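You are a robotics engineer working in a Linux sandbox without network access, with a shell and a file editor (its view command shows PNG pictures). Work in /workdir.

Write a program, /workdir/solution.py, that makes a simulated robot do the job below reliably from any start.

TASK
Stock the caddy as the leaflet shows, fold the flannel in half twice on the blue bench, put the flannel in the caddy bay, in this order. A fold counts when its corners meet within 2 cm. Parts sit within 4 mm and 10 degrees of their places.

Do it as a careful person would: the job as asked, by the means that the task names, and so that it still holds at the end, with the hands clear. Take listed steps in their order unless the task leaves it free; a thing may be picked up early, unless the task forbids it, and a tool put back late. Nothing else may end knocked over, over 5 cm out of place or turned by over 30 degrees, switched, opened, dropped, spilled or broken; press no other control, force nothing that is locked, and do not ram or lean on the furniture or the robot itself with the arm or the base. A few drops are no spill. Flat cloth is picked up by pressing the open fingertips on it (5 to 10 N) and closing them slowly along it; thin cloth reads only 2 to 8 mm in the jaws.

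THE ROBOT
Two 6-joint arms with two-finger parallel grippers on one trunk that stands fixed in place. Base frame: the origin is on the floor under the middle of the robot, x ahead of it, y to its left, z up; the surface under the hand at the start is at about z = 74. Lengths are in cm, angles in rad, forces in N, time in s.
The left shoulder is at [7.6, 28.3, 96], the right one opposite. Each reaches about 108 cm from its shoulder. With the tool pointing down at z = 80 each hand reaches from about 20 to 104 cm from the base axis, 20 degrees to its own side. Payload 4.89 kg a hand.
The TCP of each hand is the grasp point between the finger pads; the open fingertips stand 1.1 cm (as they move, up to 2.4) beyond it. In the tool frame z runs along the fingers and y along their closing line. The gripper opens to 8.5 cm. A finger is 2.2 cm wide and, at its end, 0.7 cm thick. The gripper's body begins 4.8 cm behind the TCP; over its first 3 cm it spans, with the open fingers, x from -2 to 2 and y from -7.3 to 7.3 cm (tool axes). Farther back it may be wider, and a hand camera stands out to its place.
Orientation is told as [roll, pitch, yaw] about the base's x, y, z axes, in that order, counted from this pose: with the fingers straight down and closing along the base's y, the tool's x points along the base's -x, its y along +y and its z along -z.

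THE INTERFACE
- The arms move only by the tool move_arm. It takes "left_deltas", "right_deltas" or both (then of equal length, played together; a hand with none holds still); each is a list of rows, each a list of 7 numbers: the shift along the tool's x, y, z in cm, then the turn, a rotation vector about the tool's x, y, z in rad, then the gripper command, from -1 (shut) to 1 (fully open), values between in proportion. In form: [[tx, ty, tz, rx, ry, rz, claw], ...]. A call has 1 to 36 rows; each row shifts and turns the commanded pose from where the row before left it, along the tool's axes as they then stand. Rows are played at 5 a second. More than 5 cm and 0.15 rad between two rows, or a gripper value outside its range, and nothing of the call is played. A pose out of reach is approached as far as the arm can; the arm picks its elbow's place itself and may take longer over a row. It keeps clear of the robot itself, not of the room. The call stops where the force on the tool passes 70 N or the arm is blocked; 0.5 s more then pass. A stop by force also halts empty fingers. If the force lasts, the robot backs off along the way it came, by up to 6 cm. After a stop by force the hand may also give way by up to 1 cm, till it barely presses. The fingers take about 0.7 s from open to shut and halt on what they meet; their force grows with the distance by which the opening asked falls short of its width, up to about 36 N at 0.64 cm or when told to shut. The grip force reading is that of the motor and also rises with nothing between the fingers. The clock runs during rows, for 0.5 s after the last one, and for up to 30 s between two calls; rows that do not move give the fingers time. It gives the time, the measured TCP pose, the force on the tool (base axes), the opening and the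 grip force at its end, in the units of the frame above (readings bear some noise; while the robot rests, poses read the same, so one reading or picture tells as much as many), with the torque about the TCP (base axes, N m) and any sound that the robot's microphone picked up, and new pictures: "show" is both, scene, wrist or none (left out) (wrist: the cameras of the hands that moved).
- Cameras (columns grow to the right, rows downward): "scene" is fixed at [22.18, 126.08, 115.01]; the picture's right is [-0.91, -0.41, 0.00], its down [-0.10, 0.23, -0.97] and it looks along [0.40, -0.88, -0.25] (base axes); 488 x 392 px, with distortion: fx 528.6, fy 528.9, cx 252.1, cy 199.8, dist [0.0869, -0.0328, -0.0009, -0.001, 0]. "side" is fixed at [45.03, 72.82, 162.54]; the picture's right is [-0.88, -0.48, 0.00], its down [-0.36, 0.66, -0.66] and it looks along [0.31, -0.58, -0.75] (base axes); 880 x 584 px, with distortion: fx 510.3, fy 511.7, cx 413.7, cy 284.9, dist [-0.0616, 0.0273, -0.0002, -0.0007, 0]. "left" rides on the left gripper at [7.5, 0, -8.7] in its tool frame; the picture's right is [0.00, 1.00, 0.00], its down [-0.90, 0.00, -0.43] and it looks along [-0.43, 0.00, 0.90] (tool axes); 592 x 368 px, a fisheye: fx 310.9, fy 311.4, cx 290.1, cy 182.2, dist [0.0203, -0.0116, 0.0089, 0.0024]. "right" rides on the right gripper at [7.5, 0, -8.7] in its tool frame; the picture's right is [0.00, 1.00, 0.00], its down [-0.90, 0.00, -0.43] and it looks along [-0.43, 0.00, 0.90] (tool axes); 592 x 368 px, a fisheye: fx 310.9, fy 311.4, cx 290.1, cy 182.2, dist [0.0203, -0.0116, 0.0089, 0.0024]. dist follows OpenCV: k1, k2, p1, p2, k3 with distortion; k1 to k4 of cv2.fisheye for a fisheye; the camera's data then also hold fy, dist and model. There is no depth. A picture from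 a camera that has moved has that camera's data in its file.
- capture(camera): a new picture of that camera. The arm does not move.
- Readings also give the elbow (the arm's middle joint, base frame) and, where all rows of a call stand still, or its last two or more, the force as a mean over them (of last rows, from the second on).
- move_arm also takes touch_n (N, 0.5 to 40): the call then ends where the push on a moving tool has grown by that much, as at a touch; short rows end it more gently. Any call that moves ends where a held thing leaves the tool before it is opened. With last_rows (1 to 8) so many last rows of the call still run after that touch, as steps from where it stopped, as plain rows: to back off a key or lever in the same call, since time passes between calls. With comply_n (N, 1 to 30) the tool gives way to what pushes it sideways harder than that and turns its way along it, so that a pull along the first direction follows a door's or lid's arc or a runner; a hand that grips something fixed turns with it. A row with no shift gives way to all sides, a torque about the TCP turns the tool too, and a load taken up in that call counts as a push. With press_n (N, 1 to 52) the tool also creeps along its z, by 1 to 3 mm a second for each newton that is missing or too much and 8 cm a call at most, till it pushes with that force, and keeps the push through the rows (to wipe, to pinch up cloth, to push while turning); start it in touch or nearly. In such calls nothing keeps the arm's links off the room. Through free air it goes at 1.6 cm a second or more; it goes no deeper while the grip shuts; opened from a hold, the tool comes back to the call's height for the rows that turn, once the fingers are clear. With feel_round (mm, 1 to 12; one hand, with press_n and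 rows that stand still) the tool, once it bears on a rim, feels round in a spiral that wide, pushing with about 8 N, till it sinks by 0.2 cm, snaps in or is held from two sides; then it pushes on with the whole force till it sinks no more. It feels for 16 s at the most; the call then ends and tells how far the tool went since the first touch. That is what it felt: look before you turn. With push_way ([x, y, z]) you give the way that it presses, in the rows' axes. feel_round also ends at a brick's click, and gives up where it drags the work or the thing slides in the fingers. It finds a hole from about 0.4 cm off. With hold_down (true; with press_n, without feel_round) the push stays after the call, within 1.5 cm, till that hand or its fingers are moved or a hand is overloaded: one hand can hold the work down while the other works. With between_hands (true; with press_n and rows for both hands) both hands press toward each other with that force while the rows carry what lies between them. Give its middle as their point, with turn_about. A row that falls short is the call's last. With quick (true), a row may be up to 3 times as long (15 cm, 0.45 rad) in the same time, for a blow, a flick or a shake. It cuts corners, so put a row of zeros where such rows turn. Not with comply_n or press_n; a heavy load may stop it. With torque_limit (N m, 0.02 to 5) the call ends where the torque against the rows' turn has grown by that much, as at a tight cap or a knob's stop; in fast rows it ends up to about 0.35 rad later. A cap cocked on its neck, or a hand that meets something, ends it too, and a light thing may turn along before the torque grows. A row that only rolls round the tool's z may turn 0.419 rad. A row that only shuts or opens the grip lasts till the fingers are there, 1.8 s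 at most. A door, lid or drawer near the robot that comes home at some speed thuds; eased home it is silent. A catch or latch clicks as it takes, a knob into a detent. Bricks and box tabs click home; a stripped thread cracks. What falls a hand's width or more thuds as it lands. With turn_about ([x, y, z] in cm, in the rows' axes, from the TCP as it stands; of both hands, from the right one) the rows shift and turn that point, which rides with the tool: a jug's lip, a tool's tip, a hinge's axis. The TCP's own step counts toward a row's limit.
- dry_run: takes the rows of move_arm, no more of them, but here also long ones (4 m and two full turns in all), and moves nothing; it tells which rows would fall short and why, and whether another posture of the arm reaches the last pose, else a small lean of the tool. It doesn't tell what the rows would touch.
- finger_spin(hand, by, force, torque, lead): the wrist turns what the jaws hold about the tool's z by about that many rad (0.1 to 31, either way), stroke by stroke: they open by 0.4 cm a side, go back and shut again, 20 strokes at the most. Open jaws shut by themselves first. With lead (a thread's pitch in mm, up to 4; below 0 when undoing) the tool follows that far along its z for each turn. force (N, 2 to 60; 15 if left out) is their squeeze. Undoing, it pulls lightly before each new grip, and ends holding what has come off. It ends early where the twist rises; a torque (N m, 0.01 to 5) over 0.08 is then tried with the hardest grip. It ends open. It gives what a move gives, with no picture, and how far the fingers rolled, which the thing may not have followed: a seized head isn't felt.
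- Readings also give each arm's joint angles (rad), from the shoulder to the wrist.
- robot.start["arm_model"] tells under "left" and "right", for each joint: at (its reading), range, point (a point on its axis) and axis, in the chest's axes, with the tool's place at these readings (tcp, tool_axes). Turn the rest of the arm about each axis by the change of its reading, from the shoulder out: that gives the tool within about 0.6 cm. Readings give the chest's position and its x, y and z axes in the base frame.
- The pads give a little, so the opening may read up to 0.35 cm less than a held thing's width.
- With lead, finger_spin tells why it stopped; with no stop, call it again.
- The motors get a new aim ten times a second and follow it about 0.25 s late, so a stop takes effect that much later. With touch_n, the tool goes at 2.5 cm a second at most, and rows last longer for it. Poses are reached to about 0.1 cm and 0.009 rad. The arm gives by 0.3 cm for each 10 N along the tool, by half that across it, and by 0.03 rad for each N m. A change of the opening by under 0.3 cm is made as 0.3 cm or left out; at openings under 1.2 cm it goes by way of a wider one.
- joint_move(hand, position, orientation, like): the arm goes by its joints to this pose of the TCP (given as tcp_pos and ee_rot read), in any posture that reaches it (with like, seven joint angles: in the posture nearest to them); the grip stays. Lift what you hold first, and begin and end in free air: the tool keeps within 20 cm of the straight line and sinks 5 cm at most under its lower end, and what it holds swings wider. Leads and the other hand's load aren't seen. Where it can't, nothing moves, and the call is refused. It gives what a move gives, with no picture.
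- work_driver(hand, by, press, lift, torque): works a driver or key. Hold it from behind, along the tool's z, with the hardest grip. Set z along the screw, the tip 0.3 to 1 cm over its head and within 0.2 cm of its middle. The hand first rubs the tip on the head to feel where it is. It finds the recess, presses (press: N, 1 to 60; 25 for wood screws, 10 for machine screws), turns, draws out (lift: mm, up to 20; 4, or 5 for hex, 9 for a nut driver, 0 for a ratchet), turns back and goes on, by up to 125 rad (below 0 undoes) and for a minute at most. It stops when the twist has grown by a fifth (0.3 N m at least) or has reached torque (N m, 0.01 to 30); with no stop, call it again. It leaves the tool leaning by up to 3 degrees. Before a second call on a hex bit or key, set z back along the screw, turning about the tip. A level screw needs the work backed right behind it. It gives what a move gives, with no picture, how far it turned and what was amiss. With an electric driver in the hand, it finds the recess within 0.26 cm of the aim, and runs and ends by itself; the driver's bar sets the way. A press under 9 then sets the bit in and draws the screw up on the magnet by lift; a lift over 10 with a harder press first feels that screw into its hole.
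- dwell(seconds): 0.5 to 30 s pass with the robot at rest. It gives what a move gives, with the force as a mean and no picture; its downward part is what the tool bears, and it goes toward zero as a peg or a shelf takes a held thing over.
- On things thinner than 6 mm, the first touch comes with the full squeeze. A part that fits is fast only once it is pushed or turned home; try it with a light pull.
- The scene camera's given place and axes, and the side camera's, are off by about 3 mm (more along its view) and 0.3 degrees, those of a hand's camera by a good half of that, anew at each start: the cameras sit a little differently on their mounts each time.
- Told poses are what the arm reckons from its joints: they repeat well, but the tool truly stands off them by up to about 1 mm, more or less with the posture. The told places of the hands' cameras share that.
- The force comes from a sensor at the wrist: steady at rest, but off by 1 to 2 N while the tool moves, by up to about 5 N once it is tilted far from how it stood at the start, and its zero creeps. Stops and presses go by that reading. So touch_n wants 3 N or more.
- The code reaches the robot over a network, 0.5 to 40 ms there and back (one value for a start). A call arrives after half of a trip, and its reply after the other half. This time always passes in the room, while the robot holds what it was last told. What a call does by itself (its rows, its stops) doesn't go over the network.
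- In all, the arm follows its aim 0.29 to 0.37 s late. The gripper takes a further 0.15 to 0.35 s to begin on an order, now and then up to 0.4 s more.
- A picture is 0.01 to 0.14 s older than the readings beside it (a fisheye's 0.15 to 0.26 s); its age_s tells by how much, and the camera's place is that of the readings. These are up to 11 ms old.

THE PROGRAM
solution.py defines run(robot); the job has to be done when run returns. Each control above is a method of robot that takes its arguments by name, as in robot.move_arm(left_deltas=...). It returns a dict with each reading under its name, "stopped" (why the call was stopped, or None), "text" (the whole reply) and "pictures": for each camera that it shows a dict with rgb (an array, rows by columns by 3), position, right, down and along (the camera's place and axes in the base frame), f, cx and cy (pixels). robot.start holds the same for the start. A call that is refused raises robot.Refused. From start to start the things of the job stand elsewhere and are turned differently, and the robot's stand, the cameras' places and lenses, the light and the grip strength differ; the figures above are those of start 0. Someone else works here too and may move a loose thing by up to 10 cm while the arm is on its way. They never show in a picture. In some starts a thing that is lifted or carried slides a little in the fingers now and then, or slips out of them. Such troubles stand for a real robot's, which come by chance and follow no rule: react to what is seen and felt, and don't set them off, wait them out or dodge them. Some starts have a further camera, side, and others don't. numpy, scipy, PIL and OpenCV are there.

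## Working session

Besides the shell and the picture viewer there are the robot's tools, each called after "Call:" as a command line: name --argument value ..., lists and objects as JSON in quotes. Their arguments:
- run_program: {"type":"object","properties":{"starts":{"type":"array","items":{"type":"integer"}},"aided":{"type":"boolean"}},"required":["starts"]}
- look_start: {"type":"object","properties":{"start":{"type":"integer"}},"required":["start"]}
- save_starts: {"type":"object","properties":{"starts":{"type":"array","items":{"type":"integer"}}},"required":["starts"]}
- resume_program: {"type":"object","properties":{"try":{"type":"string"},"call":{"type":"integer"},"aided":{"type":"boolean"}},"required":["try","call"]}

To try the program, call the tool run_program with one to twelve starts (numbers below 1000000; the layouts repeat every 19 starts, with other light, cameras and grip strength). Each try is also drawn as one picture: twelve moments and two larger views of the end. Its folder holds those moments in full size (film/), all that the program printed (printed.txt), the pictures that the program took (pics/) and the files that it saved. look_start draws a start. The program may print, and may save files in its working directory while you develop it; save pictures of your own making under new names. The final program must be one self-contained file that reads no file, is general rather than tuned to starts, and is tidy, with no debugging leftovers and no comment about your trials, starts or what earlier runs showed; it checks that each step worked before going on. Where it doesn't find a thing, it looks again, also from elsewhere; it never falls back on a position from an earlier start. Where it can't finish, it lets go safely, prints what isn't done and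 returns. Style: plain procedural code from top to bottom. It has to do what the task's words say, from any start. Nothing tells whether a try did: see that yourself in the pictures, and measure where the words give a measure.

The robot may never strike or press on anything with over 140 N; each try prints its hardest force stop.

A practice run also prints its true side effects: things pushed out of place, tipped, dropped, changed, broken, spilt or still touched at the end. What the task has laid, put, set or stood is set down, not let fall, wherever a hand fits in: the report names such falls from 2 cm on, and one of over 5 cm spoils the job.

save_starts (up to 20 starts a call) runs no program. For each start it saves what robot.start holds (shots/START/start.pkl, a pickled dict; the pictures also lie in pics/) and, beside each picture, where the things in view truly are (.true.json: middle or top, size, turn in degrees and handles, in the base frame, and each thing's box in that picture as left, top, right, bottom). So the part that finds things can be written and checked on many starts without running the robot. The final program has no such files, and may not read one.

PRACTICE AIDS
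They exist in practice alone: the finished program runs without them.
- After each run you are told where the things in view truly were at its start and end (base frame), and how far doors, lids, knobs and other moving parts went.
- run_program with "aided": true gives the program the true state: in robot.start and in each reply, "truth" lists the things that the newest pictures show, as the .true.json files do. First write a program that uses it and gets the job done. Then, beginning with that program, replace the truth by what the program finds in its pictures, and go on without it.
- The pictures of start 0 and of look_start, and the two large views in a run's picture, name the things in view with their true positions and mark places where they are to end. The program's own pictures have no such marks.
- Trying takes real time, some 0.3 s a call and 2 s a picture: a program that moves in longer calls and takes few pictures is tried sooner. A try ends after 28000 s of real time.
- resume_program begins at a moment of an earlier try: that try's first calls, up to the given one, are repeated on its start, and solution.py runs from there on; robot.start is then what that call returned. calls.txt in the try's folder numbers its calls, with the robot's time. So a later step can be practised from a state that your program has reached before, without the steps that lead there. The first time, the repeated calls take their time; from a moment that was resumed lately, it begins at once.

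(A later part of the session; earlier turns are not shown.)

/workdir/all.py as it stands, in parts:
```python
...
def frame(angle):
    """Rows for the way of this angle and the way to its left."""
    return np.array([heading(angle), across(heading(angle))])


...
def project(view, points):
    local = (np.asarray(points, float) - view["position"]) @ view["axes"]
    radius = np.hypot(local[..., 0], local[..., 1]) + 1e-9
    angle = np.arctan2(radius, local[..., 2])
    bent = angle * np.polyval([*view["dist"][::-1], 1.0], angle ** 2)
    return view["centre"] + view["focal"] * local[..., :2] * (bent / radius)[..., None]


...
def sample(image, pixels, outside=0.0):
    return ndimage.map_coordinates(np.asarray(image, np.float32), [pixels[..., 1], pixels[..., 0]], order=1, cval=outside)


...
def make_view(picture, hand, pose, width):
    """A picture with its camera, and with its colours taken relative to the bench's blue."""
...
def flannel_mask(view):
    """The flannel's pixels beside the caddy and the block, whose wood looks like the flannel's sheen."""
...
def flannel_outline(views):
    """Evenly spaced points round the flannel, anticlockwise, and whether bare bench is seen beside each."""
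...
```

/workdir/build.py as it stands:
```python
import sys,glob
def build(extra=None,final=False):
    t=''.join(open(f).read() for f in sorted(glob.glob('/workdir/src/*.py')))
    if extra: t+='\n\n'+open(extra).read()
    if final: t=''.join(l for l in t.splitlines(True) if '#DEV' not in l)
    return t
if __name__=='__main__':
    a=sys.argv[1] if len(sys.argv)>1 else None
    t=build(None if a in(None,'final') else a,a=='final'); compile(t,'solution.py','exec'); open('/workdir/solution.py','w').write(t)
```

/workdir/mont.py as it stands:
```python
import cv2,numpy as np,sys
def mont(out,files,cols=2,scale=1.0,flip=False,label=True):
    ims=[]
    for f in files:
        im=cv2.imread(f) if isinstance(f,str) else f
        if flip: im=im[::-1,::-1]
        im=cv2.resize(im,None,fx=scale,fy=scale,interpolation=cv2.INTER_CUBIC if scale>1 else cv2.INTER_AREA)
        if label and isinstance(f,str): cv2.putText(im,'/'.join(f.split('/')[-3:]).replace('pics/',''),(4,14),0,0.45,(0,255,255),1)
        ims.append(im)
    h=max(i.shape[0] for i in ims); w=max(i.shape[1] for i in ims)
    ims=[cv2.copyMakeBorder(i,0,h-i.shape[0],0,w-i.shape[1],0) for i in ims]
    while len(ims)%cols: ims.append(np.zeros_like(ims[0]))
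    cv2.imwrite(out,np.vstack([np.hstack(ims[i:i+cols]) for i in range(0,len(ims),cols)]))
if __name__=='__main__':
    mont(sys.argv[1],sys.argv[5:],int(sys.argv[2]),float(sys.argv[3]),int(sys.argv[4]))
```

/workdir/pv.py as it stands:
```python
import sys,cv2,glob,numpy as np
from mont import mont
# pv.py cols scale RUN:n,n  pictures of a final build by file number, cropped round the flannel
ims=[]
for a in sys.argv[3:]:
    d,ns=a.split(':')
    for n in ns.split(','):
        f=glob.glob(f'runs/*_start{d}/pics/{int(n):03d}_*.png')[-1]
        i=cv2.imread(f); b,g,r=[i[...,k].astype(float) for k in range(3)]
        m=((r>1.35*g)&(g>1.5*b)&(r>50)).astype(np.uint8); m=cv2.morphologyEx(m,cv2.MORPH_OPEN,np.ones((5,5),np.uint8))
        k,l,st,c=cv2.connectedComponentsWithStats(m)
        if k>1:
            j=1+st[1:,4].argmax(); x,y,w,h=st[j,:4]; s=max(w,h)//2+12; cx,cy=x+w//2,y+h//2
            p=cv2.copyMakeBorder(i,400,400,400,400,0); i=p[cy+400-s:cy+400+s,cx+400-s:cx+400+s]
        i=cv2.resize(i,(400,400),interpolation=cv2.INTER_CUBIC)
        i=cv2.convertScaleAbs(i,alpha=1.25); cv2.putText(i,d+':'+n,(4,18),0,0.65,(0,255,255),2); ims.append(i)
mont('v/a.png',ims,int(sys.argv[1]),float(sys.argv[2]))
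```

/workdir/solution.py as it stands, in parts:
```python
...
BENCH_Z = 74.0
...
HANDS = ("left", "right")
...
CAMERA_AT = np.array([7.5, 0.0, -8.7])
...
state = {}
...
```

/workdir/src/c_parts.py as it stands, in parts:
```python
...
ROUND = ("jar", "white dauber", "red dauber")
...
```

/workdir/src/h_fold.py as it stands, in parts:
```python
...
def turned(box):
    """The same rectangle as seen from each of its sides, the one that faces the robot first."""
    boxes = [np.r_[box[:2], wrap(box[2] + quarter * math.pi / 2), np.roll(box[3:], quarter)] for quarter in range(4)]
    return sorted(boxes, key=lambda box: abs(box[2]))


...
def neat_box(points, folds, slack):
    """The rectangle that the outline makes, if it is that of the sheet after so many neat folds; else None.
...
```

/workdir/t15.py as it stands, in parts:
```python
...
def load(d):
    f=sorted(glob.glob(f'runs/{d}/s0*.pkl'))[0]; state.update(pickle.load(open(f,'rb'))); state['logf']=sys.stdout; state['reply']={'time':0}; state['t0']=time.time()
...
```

View /workdir/v/a.png

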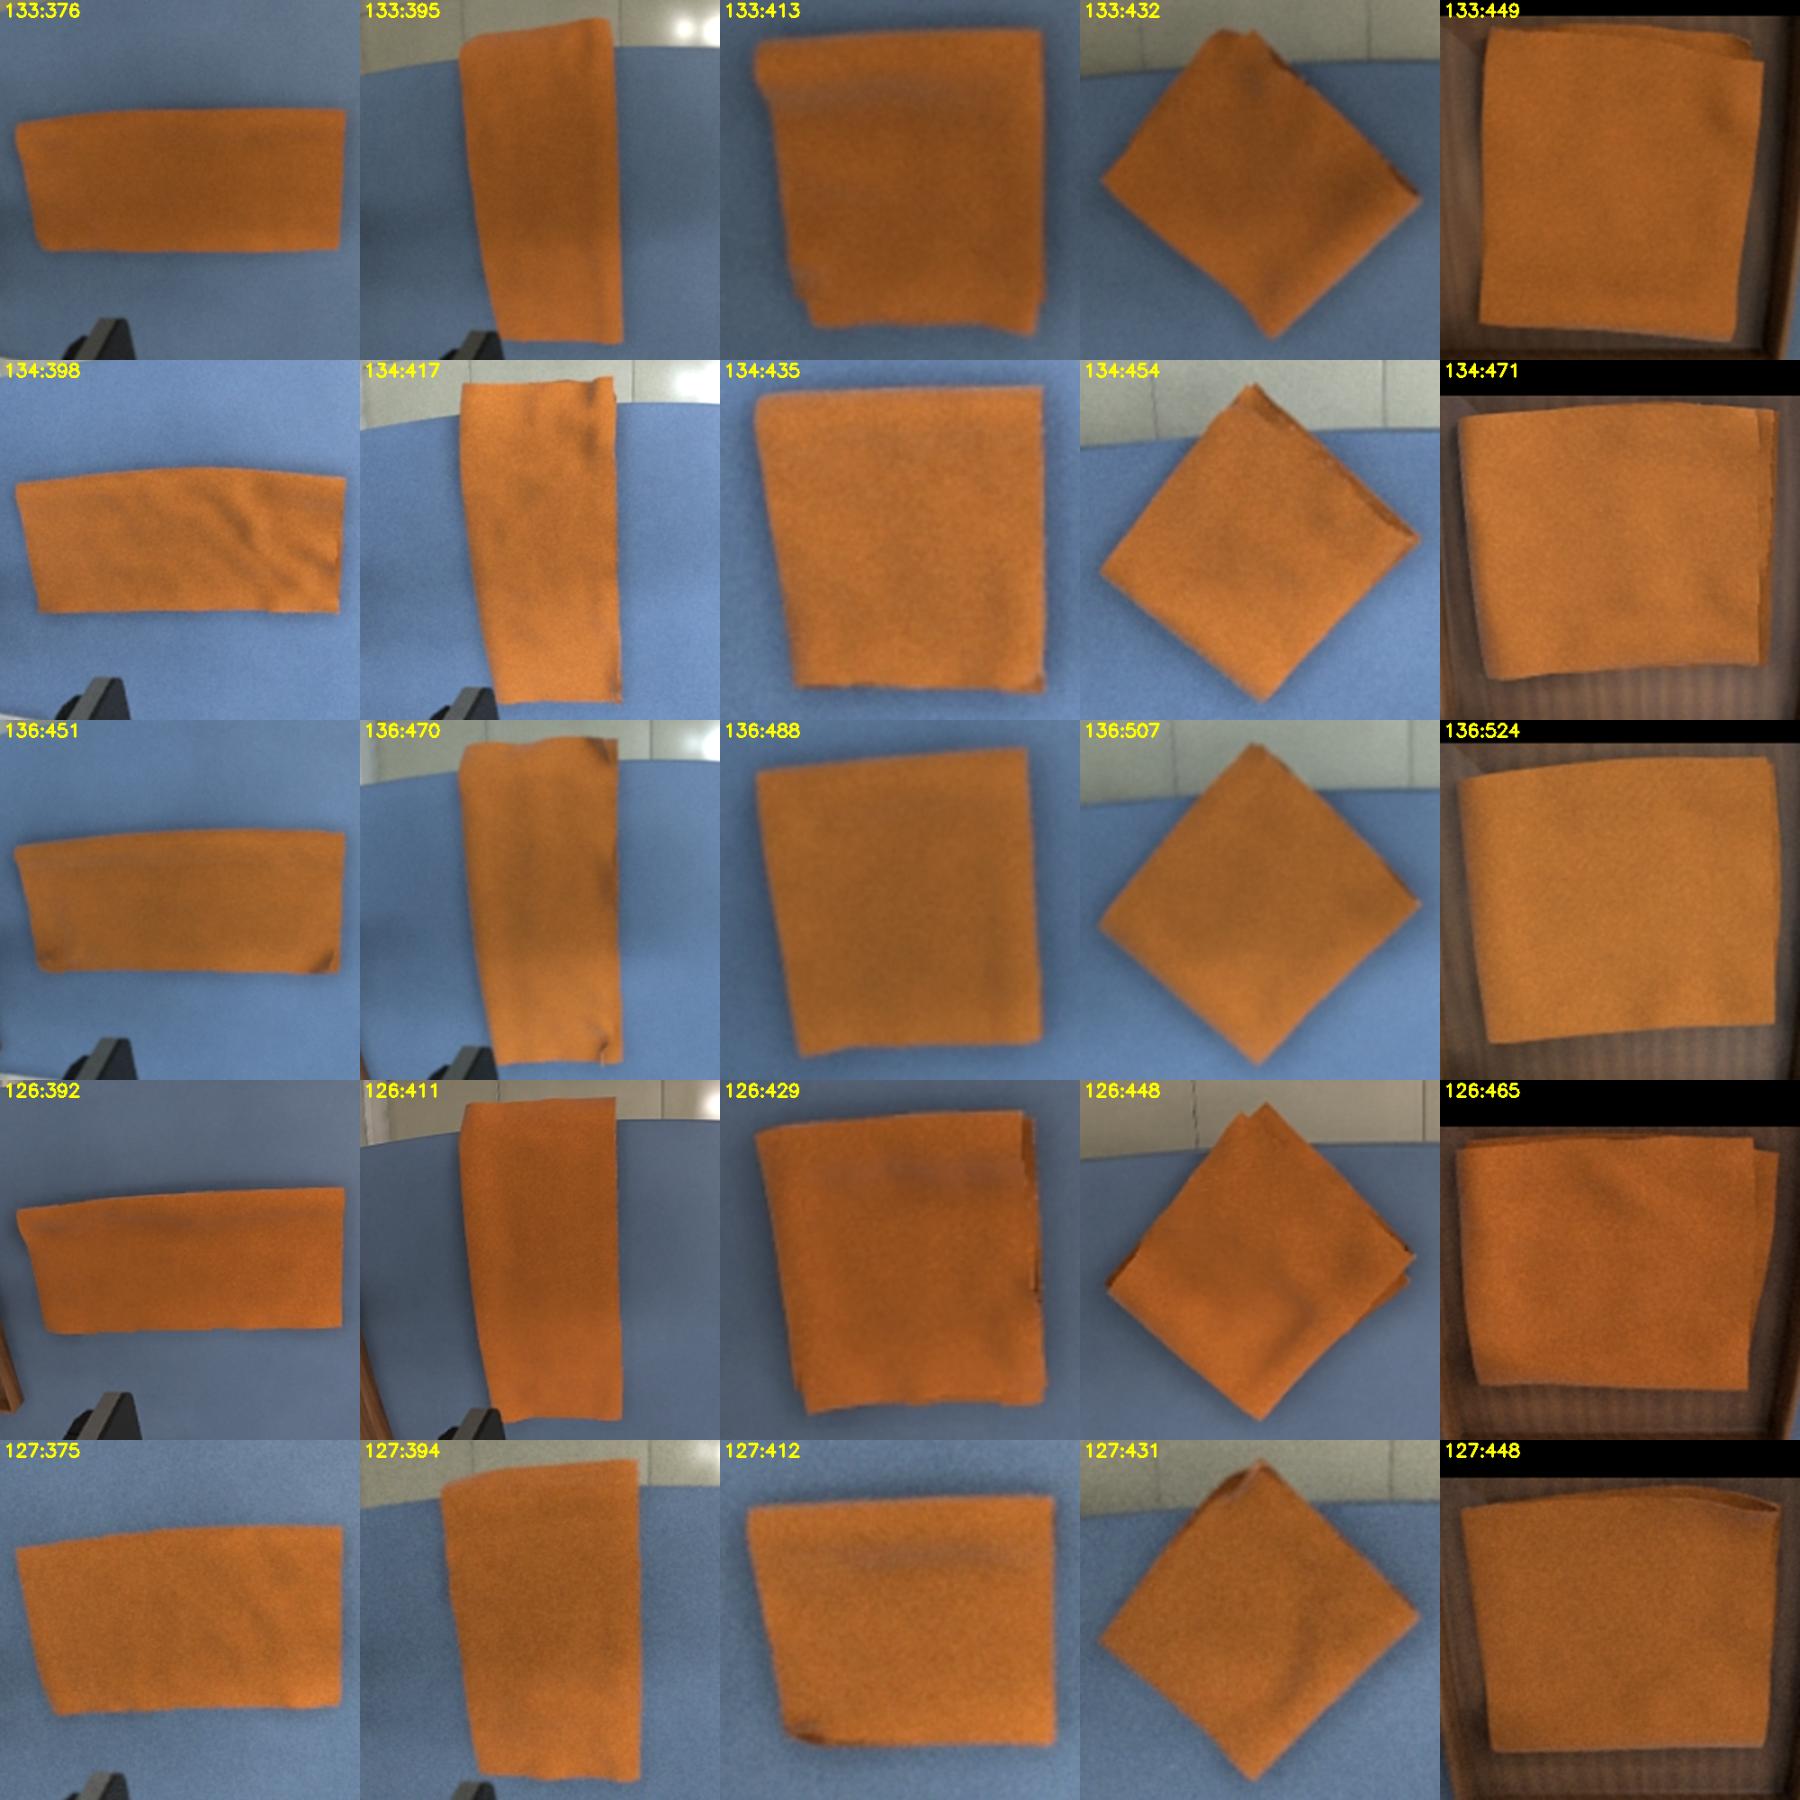

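```bash
cd /workdir && cat > hist.py <<'E'
import glob,sys,os,json,numpy as np
out=[]
for s in sys.argv[1:]:
    fs=sorted(glob.glob(f'runs/*_start{s}/pics/*.png')); ns=[]
    for a,b in zip(fs,fs[1:]):
        if 'left' in a and 'right' in b and int(os.path.basename(a)[:3])+1==int(os.path.basename(b)[:3]):
            j=json.load(open(a[:-4]+'.json'))
            p=j.get('position') or j.get('pos')
            if 105<p[2]<119.6 and int(os.path.basename(a)[:3])>200: ns.append(str(int(os.path.basename(a)[:3])))
    out.append(s+':'+','.join(ns))
print(' '.join(out))
E
cat runs/055_start128/pics/581_left.json | head -c 600; echo; python3 hist.py 128 135; python3 pv.py 9 0.55 $(python3 hist.py 128 135)
```

```text
{"position": [65.34, 10.9, 117.05], "right": [0.0082, 1.0, 0.0023], "down": [0.9024, -0.0084, 0.4309], "along": [0.4309, -0.0014, -0.9025], "f": 310.9, "cx": 290.1, "cy": 182.2, "fy": 311.4, "dist": [0.0203, -0.0116, 0.0089, 0.0024], "model": "fisheye", "age_s": 0.218}
128:250,253,281,302,319,340,385,410,432,449,467,485,494,519,536,539,564,581,590,603,621,630,639,657,666,676 135:318,321,353,370,373,391,413,465,468,525,541,555,572,582,591,609,618,627
```

View /workdir/v/a.png

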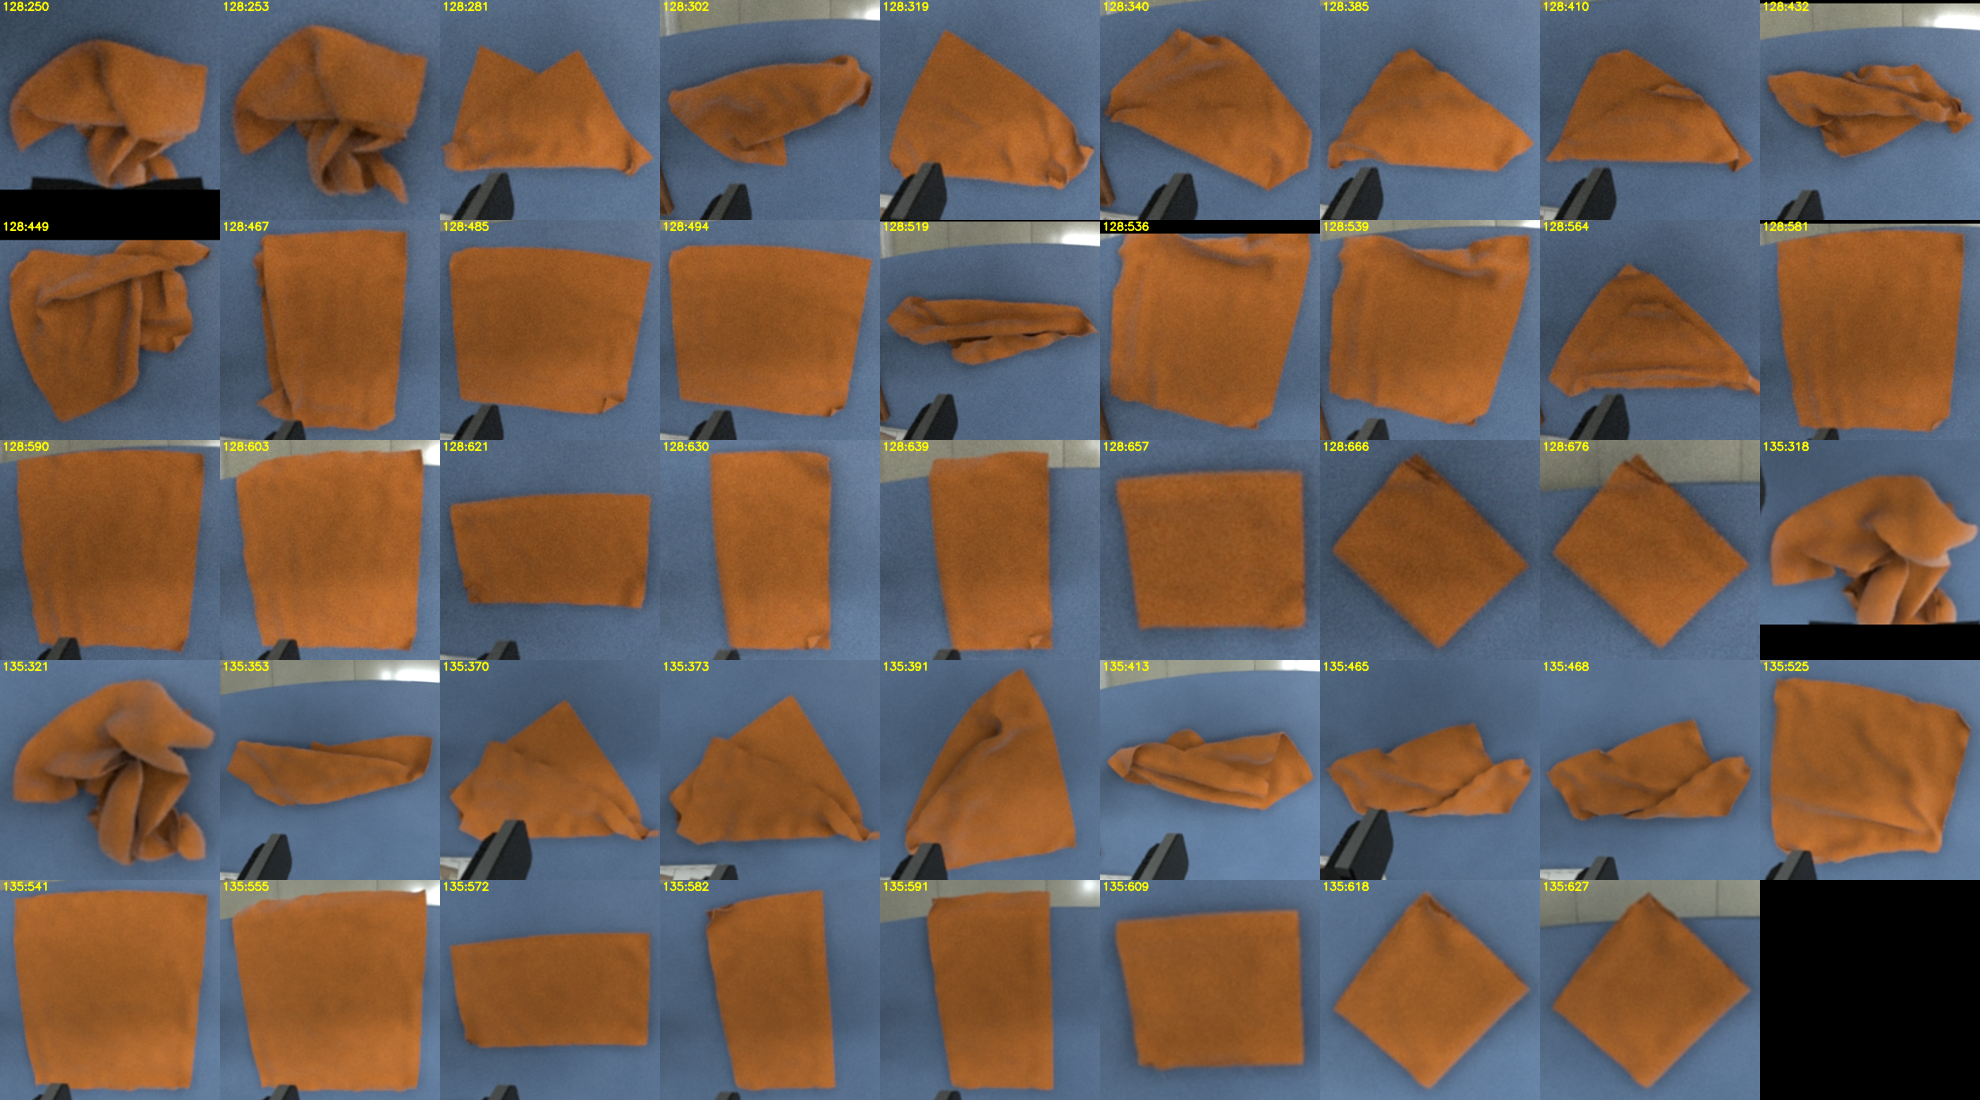

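```bash
cd /workdir; grep -n "def bend_tips" -A32 src_old13/h_fold.py | cut -c1-190; ls dev; cat dev/m4.py
```

```text
128:def bend_tips(box):
129-    """Bends back the tips that stand up at the folded flannel's overhanging corner.
130-
131-    One fingertip pins the flannel down, while the other strokes out over the corner and down past the bench's edge.
132-    """
133-    angle = box[2] - math.pi / 4
134-    stages = [(width, -0.05) for width in (3.1, 3.1, *np.linspace(3.1, OPEN, 22))] + [(OPEN, tilt) for tilt in np.linspace(-0.05, 0.22, 12)]
135-    park("left")
136-    for aside in (-0.8, 0.8):
137-        pin = at_height(edge_spot(corner_of(box, CORNERS[0]) + aside * across(heading(angle)), angle) + 7.7 * heading(angle), BENCH_Z)
138-        position, axes, width = pinned(pin, angle, *stages[0])
139-        come_over({"right": (position, axes)}, width, 3.0)
140-        move("right", position, axes, step=0.4, touch_n=3.0)
141-        ft("pinned", True)  #DEV
142-        play({"right": [pinned(pin + place_of("right") - position, angle, *stage) for stage in stages]}, press_n=7.0)
143-        ft("bending", True)  #DEV
144-        travel({"right": [(place_of("right") + at_height(-1.5 * heading(angle), rise),) for rise in (1.5, 7.0)]}, step=1.2)
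145-        ft("bent", True)  #DEV
146-
147-
148-# ---------------------------------------------------------------- sliding the flannel to the bench's edge
149-
150-def room_of(box, places):
151-    """How clear of things this rectangle is at each (x, y, angle), and how far inside the bench's edges."""
152-    shape = strip(AHEAD, (-box[3] / 2, box[3] / 2), (box[4] / 2,) * 2) @ [1, 1j]
153-    points = (places[..., :2] @ [1, 1j])[..., None] + np.exp(1j * places[..., 2:]) * shape
154-    points = np.stack([points.real, points.imag], -1)
155-    return map_value(state["room"], points, 9.0).min(-1), map_value(state["inside"], points, -9.0).min(-1)
156-
157-
158-def berth(box, slant, beyond):
159-    """The (x, y, angle), clear of things, at which the rectangle stands at a slant to the bench's near edge and so far beyond it.
160-
_x.py
c1.py
c2.py
c2b.py
c3b.py
clib.py
dlib.py
e1.py
e14.py
e15.py
e16.py
e17.py
e18.py
e19.py
e2.py
e20.py
e21.py
e22.py
e23.py
e24.py
e25.py
e26.py
e27.py
e3.py
flib.py
k1.py
k2.py
klib.py
lib0.py
lib1.py
m1.py
m2.py
m3.py
m4.py
p1.py
r1.py
tlib.py
w1.py
w2.py
x1.py
import traceback
real_run = run
def run(robot):
    state["rounds"] = 36
    try:
        real_run(robot)
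    except Exception:
        log("CRASH", traceback.format_exc())
```

```bash
cd /workdir && python3 - <<'E'
import cv2,glob
from mont import mont
ims=[]
for n in (433,434,436,437,443,444,451,452):
    f=glob.glob(f'runs/055_start131/pics/{n}_*.png')[0]; i=cv2.convertScaleAbs(cv2.imread(f),alpha=1.25); cv2.putText(i,str(n),(4,18),0,0.65,(0,255,255),2); ims.append(i)
mont('v/a.png',ims,2,1.0)
E
sed -n 385,432p runs/055_start131/calls.txt | tr '\n' ';'; cat dev/w2.py; ls runs | tail -30 | tr '\n' ' '
```

```text
385 708.6 s capture;386 713.0 s move_arm;387 713.0 s capture;388 713.1 s capture;389 715.2 s move_arm;390 717.2 s move_arm;391 723.6 s move_arm;392 728.4 s move_arm;393 728.4 s capture;394 728.5 s capture;395 732.0 s move_arm;396 734.0 s move_arm;397 736.5 s move_arm;398 737.6 s move_arm;399 739.0 s move_arm;400 742.5 s move_arm;401 742.5 s capture;402 742.5 s capture;403 746.5 s move_arm;404 748.9 s move_arm;405 751.3 s move_arm;406 755.9 s move_arm;407 757.0 s move_arm;408 758.7 s move_arm;409 760.9 s move_arm;410 760.9 s capture;411 760.9 s capture;412 765.0 s move_arm;413 767.4 s move_arm;414 769.7 s move_arm;415 771.9 s move_arm;416 773.1 s move_arm;417 774.7 s move_arm;418 776.9 s move_arm;419 776.9 s capture;420 776.9 s capture;421 781.4 s move_arm;422 781.4 s capture;423 781.5 s capture;424 783.3 s move_arm;425 785.3 s move_arm;426 791.8 s move_arm;427 796.4 s move_arm;428 796.4 s capture;429 796.5 s capture;430 800.0 s move_arm;431 802.0 s move_arm;432 804.2 s move_arm;import traceback
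def run(robot):
    restore(robot, "045_start95/s0533.pkl")
    try:
        ways = state["job"]["ways"]
        def packet():
            points, real = overview()
            box = neat_box(points, 2, 1.3)
            return points, facing(box, ways.sum(0) @ frame(-0.75 * math.pi))
        points, box = packet()
        berth_corner(box, GRIP_OVERHANG)
        points, box = packet()
        log("OVERHANG", overhang(corner_of(box, CORNERS[0])), state["front"])
        bend_tips(box)
        points, box = packet()
        log("OVERHANG", overhang(corner_of(box, CORNERS[0])))
        put_in_bay(points, box)
        ft("END", True)
    except Exception:
        log("CRASH", traceback.format_exc())
051_start95 052_start95 053_start109 053_start110 053_start111 053_start112 053_start113 053_start114 053_start115 053_start116 054_start117 054_start118 054_start119 054_start120 054_start121 054_start122 054_start123 054_start124 055_start125 055_start126 055_start127 055_start128 055_start129 055_start130 055_start131 055_start132 055_start133 055_start134 055_start135 055_start136 
```

View /workdir/v/a.png

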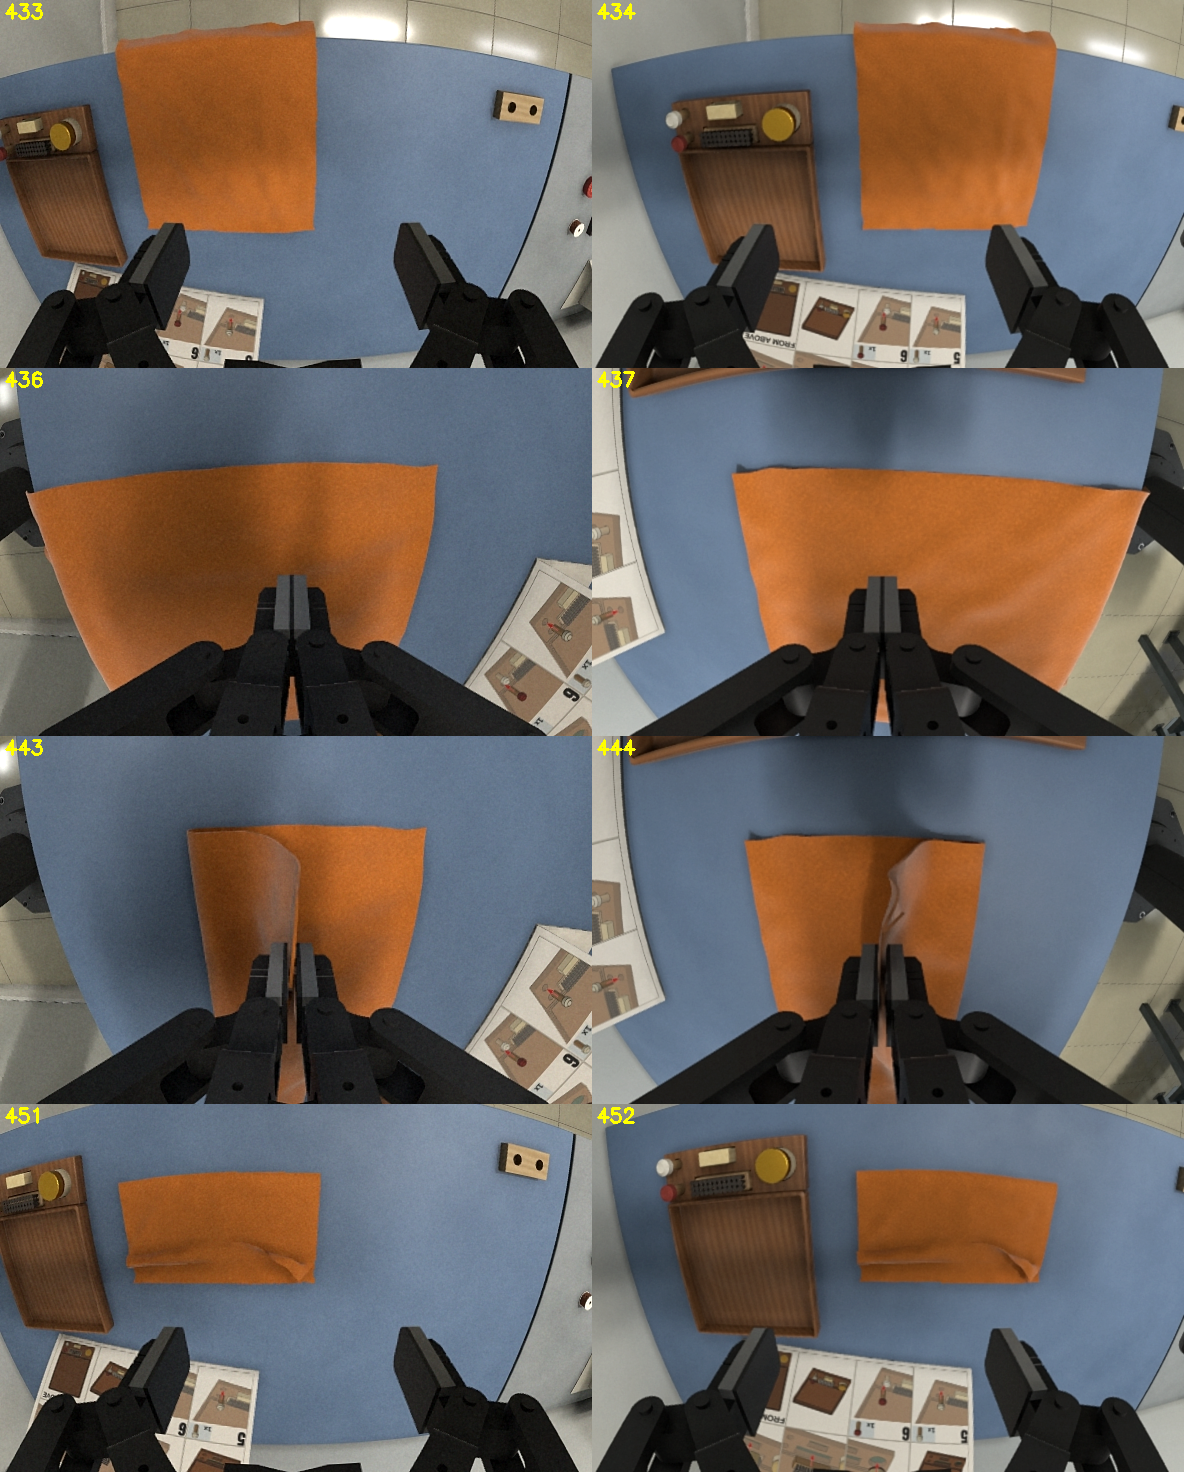

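```bash
cd /workdir && cat > inner.py <<'E'
import sys,re,glob,pickle,os,json,numpy as np,cv2
from build import build
G={}; exec(build(),G); globals().update({k:v for k,v in G.items() if not k.startswith('__')})
G['log']=lambda *a:None
data=[]
def add(name,views,c):
    points,real=flannel_outline(views); box=neat_box(points,1,1.3)
    if box is None: return
    ims=[]
    if box[3]<box[4]: box=turned(box)[1]
    u,v=np.meshgrid(np.arange(-18.5,18.5,0.1),np.arange(-10,10,0.1))
    xy=box[:2]+np.stack([u,v],-1)@frame(box[2]); P=np.dstack([xy,np.full(u.shape,BENCH_Z+0.3)])
    for w in views:
        px=project(w,P); ims.append((np.dstack([sample(w['rgb'][...,k],px) for k in range(3)]),sample(w['seen'],px)>0.99,sample(flannel_mask(w),px)>0.5))
    err=None
    if c is not None:
        l=(c[:,:2]-box[:2])@frame(box[2]).T; err=[]
        for s in (-1,1):
            k=np.argsort(-s*l[:,0])[:2]; d=c[k[0]]-c[k[1]]; err.append((np.linalg.norm(d[:2]),c[k,2].max()-74))
    data.append((name,box,ims,err))
for d in sorted(glob.glob('runs/04[59]_*')+glob.glob('runs/05[34]_*')):
    L=open(d+'/log.txt').read().splitlines(); c=None; looks=[]
    for l in L:
        m=re.search(r'\|(\d+)\|\d+\] +look',l)
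        if m: looks.append(int(m.group(1)))
        m=re.search(r'FT overview (\[\[.*?\]\]) open',l)
        if m: c=np.array(eval(m.group(1)))
        m=re.search(r'\|(\d+)\|\d+\] ROUND \d+ folds 1',l)
        if m:
            n=int(m.group(1)); state.clear(); state.update(pickle.load(open(f'{d}/s{n:04d}.pkl','rb')))
            vs=[]
            for k in looks[-2:]:
                p,h,pose,w,mount,_=pickle.load(open(f'{d}/v{k:04d}.pkl','rb')); vs.append(make_view(p,h,pose,w))
            add(d[-3:]+':'+str(n),vs,c)
pickle.dump(data,open('/tmp/inner.pkl','wb')); print(len(data))
E
time python3 inner.py
```

```text
137
real	0m31.644s
user	0m27.750s
sys	0m2.989s
```

```bash
cd /workdir && cat > inner2.py <<'E'
src=open('inner.py').read().split("for d in sorted")[0]; exec(src)
from PIL import Image
data+=pickle.load(open('/tmp/inner.pkl','rb'))
base=pickle.load(open(sorted(glob.glob('runs/054_start117/s0*.pkl'))[-1],'rb'))
BAY={125:(76.2,-33.2),126:(91.2,-33.2),127:(91.2,-38.2),128:(86.2,-38.2),129:(81.2,-33.2),130:(81.2,-43.2),131:(81.2,-33.2),132:(81.2,-33.2),133:(86.2,-43.2),134:(81.2,-38.2),135:(81.2,-43.2),136:(86.2,-38.2)}
def load(f,w=8.5):
    j=json.load(open(f[:-4]+'.json')); j['rgb']=np.array(Image.open(f).convert('RGB')); hand='left' if 'left' in f else 'right'
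    cam=np.array([j['right'],j['down'],j['along']]).T; loc=np.array([[0,1,0],[-0.902,0,-0.431],[-0.431,0,0.902]]).T
    ax=cam@np.linalg.inv(loc); return make_view(j,hand,(np.array(j['position'])-ax@CAMERA_AT,ax),w)
def setup(s):
    state.clear(); state.update({k:v for k,v in base.items() if not isinstance(k,tuple)}); state['mount']={h:np.zeros(6) for h in HANDS}
    state['caddy']=np.r_[BAY[s][0]-3.8,BAY[s][1],0,base['caddy'][3]]; state['block']={**base['block'],'middle':np.array([BAY[s][0]-19,BAY[s][1]+80,75])}
    state['front']=(np.array([BAY[s][0]-26.,0]),0.)
if __name__=='__main__':
  for s in BAY:
    fs=sorted(glob.glob(f'runs/055_start{s}/pics/*.png')); b=[os.path.basename(f) for f in fs]
    i=max(i for i in range(1,len(fs)) if all('right' in b[i-k] for k in range(3)))
    for k in (17,15,13):
        setup(s); add(f'{s}:{b[i-k][:3]}',[load(fs[i-k]),load(fs[i-k+1])],None)
  pickle.dump(data,open('/tmp/inner2.pkl','wb')); print(len(data))
E
python3 inner2.py; cat > inner3.py <<'E'
import pickle,numpy as np,cv2
from scipy import ndimage
from mont import mont
data=pickle.load(open('/tmp/inner2.pkl','rb'))
rows=[]
for name,box,ims,err in data:
    gs=[]
    for rgb,seen,mask in ims:
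        l=np.log(rgb[...,0]+rgb[...,1]+5)
        inside=ndimage.distance_transform_edt(mask&seen)>5
        w=(ndimage.distance_transform_edt(mask&seen)>2.5).astype(np.float32)
        f=lambda s:cv2.GaussianBlur(l*w,(0,0),s)/(cv2.GaussianBlur(w,(0,0),s)+1e-6)
        gs.append(np.abs(f(1.5)-f(5.0))*inside)
    g=np.max(gs,0)
    u,v=np.meshgrid(np.arange(-18.5,18.5,0.1),np.arange(-10,10,0.1))
    sc=[]
    for s in (-1,1):
        reg=(s*u>box[3]/2-6.5)
        sc.append(np.sort(g[reg])[-60:].mean())
    rows.append((name,sc,err,ims,g))
for name,sc,err,_,_ in rows:
    if err is None or max(sc)>0.09 or max(e[0] for e in err)>1.6: print(name,np.round(sc,3),err and np.round(err,1).tolist())
E_=np.array([(s,e[0],e[1]) for _,sc,err,_,_ in rows if err for s,e in zip(sc,err)])
for lo,hi in ((0,.04),(.04,.06),(.06,.08),(.08,.1),(.1,.13),(.13,.2),(.2,9)):
    m=(E_[:,0]>=lo)&(E_[:,0]<hi); print(lo,hi,m.sum(),'n>1.6:',(E_[m,1]>1.6).sum(),'n>2.2',(E_[m,1]>2.2).sum(),'median',np.median(E_[m,1]).round(2) if m.any() else '')
E
python3 inner3.py
```

```text
173
t95:447 [0.035 0.052] [[2.6, 2.6], [1.4, 0.5]]
t95:466 [0.038 0.038] [[2.6, 1.7], [1.4, 0.4]]
t95:477 [0.037 0.043] [[2.7, 1.9], [1.4, 0.4]]
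t95:488 [0.039 0.042] [[3.0, 0.9], [1.3, 0.4]]
101:423 [0.063 0.048] [[0.6, 0.3], [1.9, 1.0]]
101:442 [0.061 0.054] [[0.2, 0.3], [1.8, 0.8]]
101:453 [0.064 0.049] [[1.8, 0.7], [0.2, 0.3]]
101:464 [0.073 0.048] [[1.8, 0.2], [0.1, 0.3]]
102:505 [0.091 0.038] [[0.7, 1.9], [0.4, 0.3]]
102:516 [0.119 0.035] [[0.7, 1.8], [0.4, 0.3]]
t96:330 [0.029 0.043] [[0.1, 0.4], [2.0, 0.8]]
t96:349 [0.03 0.04] [[0.1, 0.3], [1.9, 0.6]]
t96:360 [0.038 0.037] [[1.7, 0.9], [0.2, 0.3]]
t96:371 [0.05  0.033] [[1.8, -0.3], [0.2, 0.3]]
t96:592 [0.055 0.04 ] [[1.8, 1.1], [0.8, 1.3]]
t96:603 [0.103 0.05 ] [[1.8, 1.1], [0.9, 1.2]]
t96:614 [0.124 0.055] [[1.9, 1.2], [0.9, 1.3]]
t97:560 [0.03  0.142] [[0.4, 0.7], [2.2, 1.7]]
t97:579 [0.034 0.118] [[0.4, 0.8], [1.9, 1.7]]
t97:590 [0.037 0.13 ] [[0.4, 0.7], [1.9, 1.7]]
t97:601 [0.028 0.119] [[1.2, -0.3], [2.0, 1.7]]
109:421 [0.035 0.055] [[0.2, 0.2], [2.1, 1.8]]
109:440 [0.038 0.04 ] [[0.2, 0.3], [2.1, 1.0]]
109:451 [0.04  0.045] [[0.1, 0.3], [2.2, 0.9]]
109:462 [0.038 0.037] [[0.1, -0.8], [2.1, 0.9]]
110:381 [0.025 0.026] [[1.6, 1.0], [0.2, 0.3]]
110:422 [0.031 0.028] [[1.9, -0.6], [0.5, 0.1]]
111:441 [0.033 0.037] [[1.8, -0.5], [0.7, 0.7]]
113:475 [0.196 0.031] [[1.0, 1.3], [1.3, 0.1]]
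113:486 [0.212 0.03 ] [[0.8, 0.9], [1.4, 0.1]]
114:389 [0.144 0.034] [[1.2, 1.0], [0.9, 0.5]]
114:400 [0.109 0.036] [[1.0, 1.0], [0.9, 0.5]]
115:439 [0.034 0.056] [[1.0, 0.5], [2.9, 0.1]]
115:450 [0.058 0.034] [[2.8, 0.1], [1.2, 0.6]]
115:461 [0.059 0.03 ] [[2.8, -0.8], [1.2, 0.6]]
117:386 [0.105 0.034] [[0.9, 1.8], [0.1, 0.5]]
119:444 [0.08  0.035] [[1.8, 0.5], [0.2, 1.0]]
119:463 [0.048 0.04 ] [[0.9, 0.5], [6.1, 0.9]]
119:474 [0.063 0.075] [[6.1, 0.7], [0.9, 0.5]]
119:485 [0.064 0.071] [[5.7, 0.0], [0.9, 0.5]]
120:476 [0.096 0.033] [[0.2, 1.8], [1.1, 0.7]]
120:506 [0.213 0.053] [[0.1, 1.7], [0.7, 0.3]]
120:517 [0.23  0.048] [[0.1, 1.6], [0.7, 0.3]]
123:344 [0.029 0.164] [[0.2, 0.9], [2.2, 1.8]]
123:494 [0.093 0.028] [[0.7, 1.0], [0.4, 1.7]]
125:474 [0.034 0.037] None
125:483 [0.04  0.087] None
125:493 [0.038 0.07 ] None
126:392 [0.028 0.033] None
126:402 [0.046 0.036] None
126:411 [0.035 0.034] None
127:375 [0.033 0.047] None
127:385 [0.031 0.03 ] None
127:394 [0.035 0.03 ] None
128:621 [0.069 0.049] None
128:630 [0.048 0.264] None
128:639 [0.043 0.228] None
129:364 [0.036 0.043] None
129:374 [0.06  0.038] None
129:383 [0.054 0.036] None
130:408 [0.025 0.029] None
130:418 [0.035 0.034] None
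130:427 [0.029 0.037] None
131:451 [0.099 0.214] None
131:460 [0.106 0.247] None
131:470 [0.118 0.263] None
132:422 [0.04  0.061] None
132:431 [0.045 0.083] None
132:441 [0.044 0.095] None
133:376 [0.03  0.025] None
133:386 [0.052 0.028] None
133:395 [0.045 0.025] None
134:398 [0.028 0.052] None
134:407 [0.108 0.056] None
134:417 [0.098 0.057] None
135:572 [0.032 0.041] None
135:582 [0.103 0.023] None
135:591 [0.079 0.021] None
136:451 [0.06  0.093] None
136:461 [0.124 0.165] None
136:470 [0.098 0.189] None
0 0.04 146 n>1.6: 10 n>2.2 4 median 0.52
0.04 0.06 87 n>1.6: 12 n>2.2 4 median 0.86
0.06 0.08 21 n>1.6: 5 n>2.2 2 median 0.94
0.08 0.1 5 n>1.6: 0 n>2.2 0 median 0.71
0.1 0.13 7 n>1.6: 4 n>2.2 0 median 1.8
0.13 0.2 5 n>1.6: 3 n>2.2 1 median 1.88
0.2 9 3 n>1.6: 0 n>2.2 0 median 0.14
```

```bash
cd /workdir && cat > inner4.py <<'E'
import pickle,numpy as np,cv2
from scipy import ndimage
data=pickle.load(open('/tmp/inner2.pkl','rb'))
out=[]
u,v=np.arange(-18.5,18.5,0.1),np.arange(-10,10,0.1)
for name,box,ims,err in data:
    sc=[]
    for rgb,seen,mask in ims:
        l=np.log(rgb[...,0]+5)
        g=np.abs(ndimage.gaussian_filter(l,(2.0,8.0),order=(1,0)))*10
        g=g[np.abs(v)<box[4]/2-1.5][:,np.abs(u)<box[3]/2-2.5]
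        sc.append(np.percentile(g.max(0),50))
    out.append((max(sc),min(sc),name))
for o in sorted(out)[::-1][:14]: print(np.round(o[:2],3),o[2])
print(np.median([o[0] for o in out]))
E
python3 inner4.py
```

```text
[0.31  0.264] t96:603
[0.308 0.253] t96:614
[0.288 0.266] t96:592
[0.241 0.219] t96:573
[0.232 0.171] 131:460
[0.209 0.166] 131:470
[0.192 0.052] 119:485
[0.176 0.165] 131:451
[0.164 0.164] t91:460
[0.159 0.147] 101:423
[0.158 0.154] t91:449
[0.157 0.065] 118:448
[0.153 0.143] 101:442
[0.153 0.13 ] 121:422
0.07696975
```

```bash
cd /workdir && cat > inner4.py <<'E'
import pickle,numpy as np,cv2
from scipy import ndimage
from mont import mont
data=pickle.load(open('/tmp/inner2.pkl','rb'))
out=[]
u,v=np.arange(-18.5,18.5,0.1),np.arange(-10,10,0.1)
for name,box,ims,err in data:
    sc=[]
    for rgb,seen,mask in ims:
        l=np.log(rgb[...,0]+5)
        g=np.abs(ndimage.gaussian_filter(l,(2.0,8.0),order=(2,0)))*100
        g=g[np.abs(v)<box[4]/2-1.8][:,np.abs(u)<box[3]/2-2.5]
        sc.append(np.percentile(g.max(0),70))
    out.append((max(sc),min(sc),name,ims))
out.sort(key=lambda o:-o[0])
for o in out[:16]: print(np.round(o[:2],3),o[2])
print(np.median([o[0] for o in out]))
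L=[]
for o in out[:16]:
    i=np.ascontiguousarray(np.clip(o[3][0][0][...,::-1]*1.25,0,255).astype(np.uint8)); cv2.putText(i,o[2],(4,18),0,0.6,(0,255,255),2); L.append(i)
mont('v/a.png',L,4,1.0)
E
python3 inner4.py
```

```text
[1.121 0.536] t96:603
[1.069 0.49 ] t96:614
[1.051 0.917] t96:592
[0.962 0.834] t96:573
[0.83  0.595] 131:460
[0.816 0.65 ] 131:451
[0.808 0.59 ] 131:470
[0.533 0.22 ] 119:485
[0.413 0.332] 122:438
[0.395 0.272] 113:486
[0.367 0.293] t91:460
[0.36  0.303] t91:449
[0.345 0.282] 122:427
[0.337 0.293] 129:374
[0.332 0.242] 113:475
[0.325 0.231] 109:451
0.23750094
```

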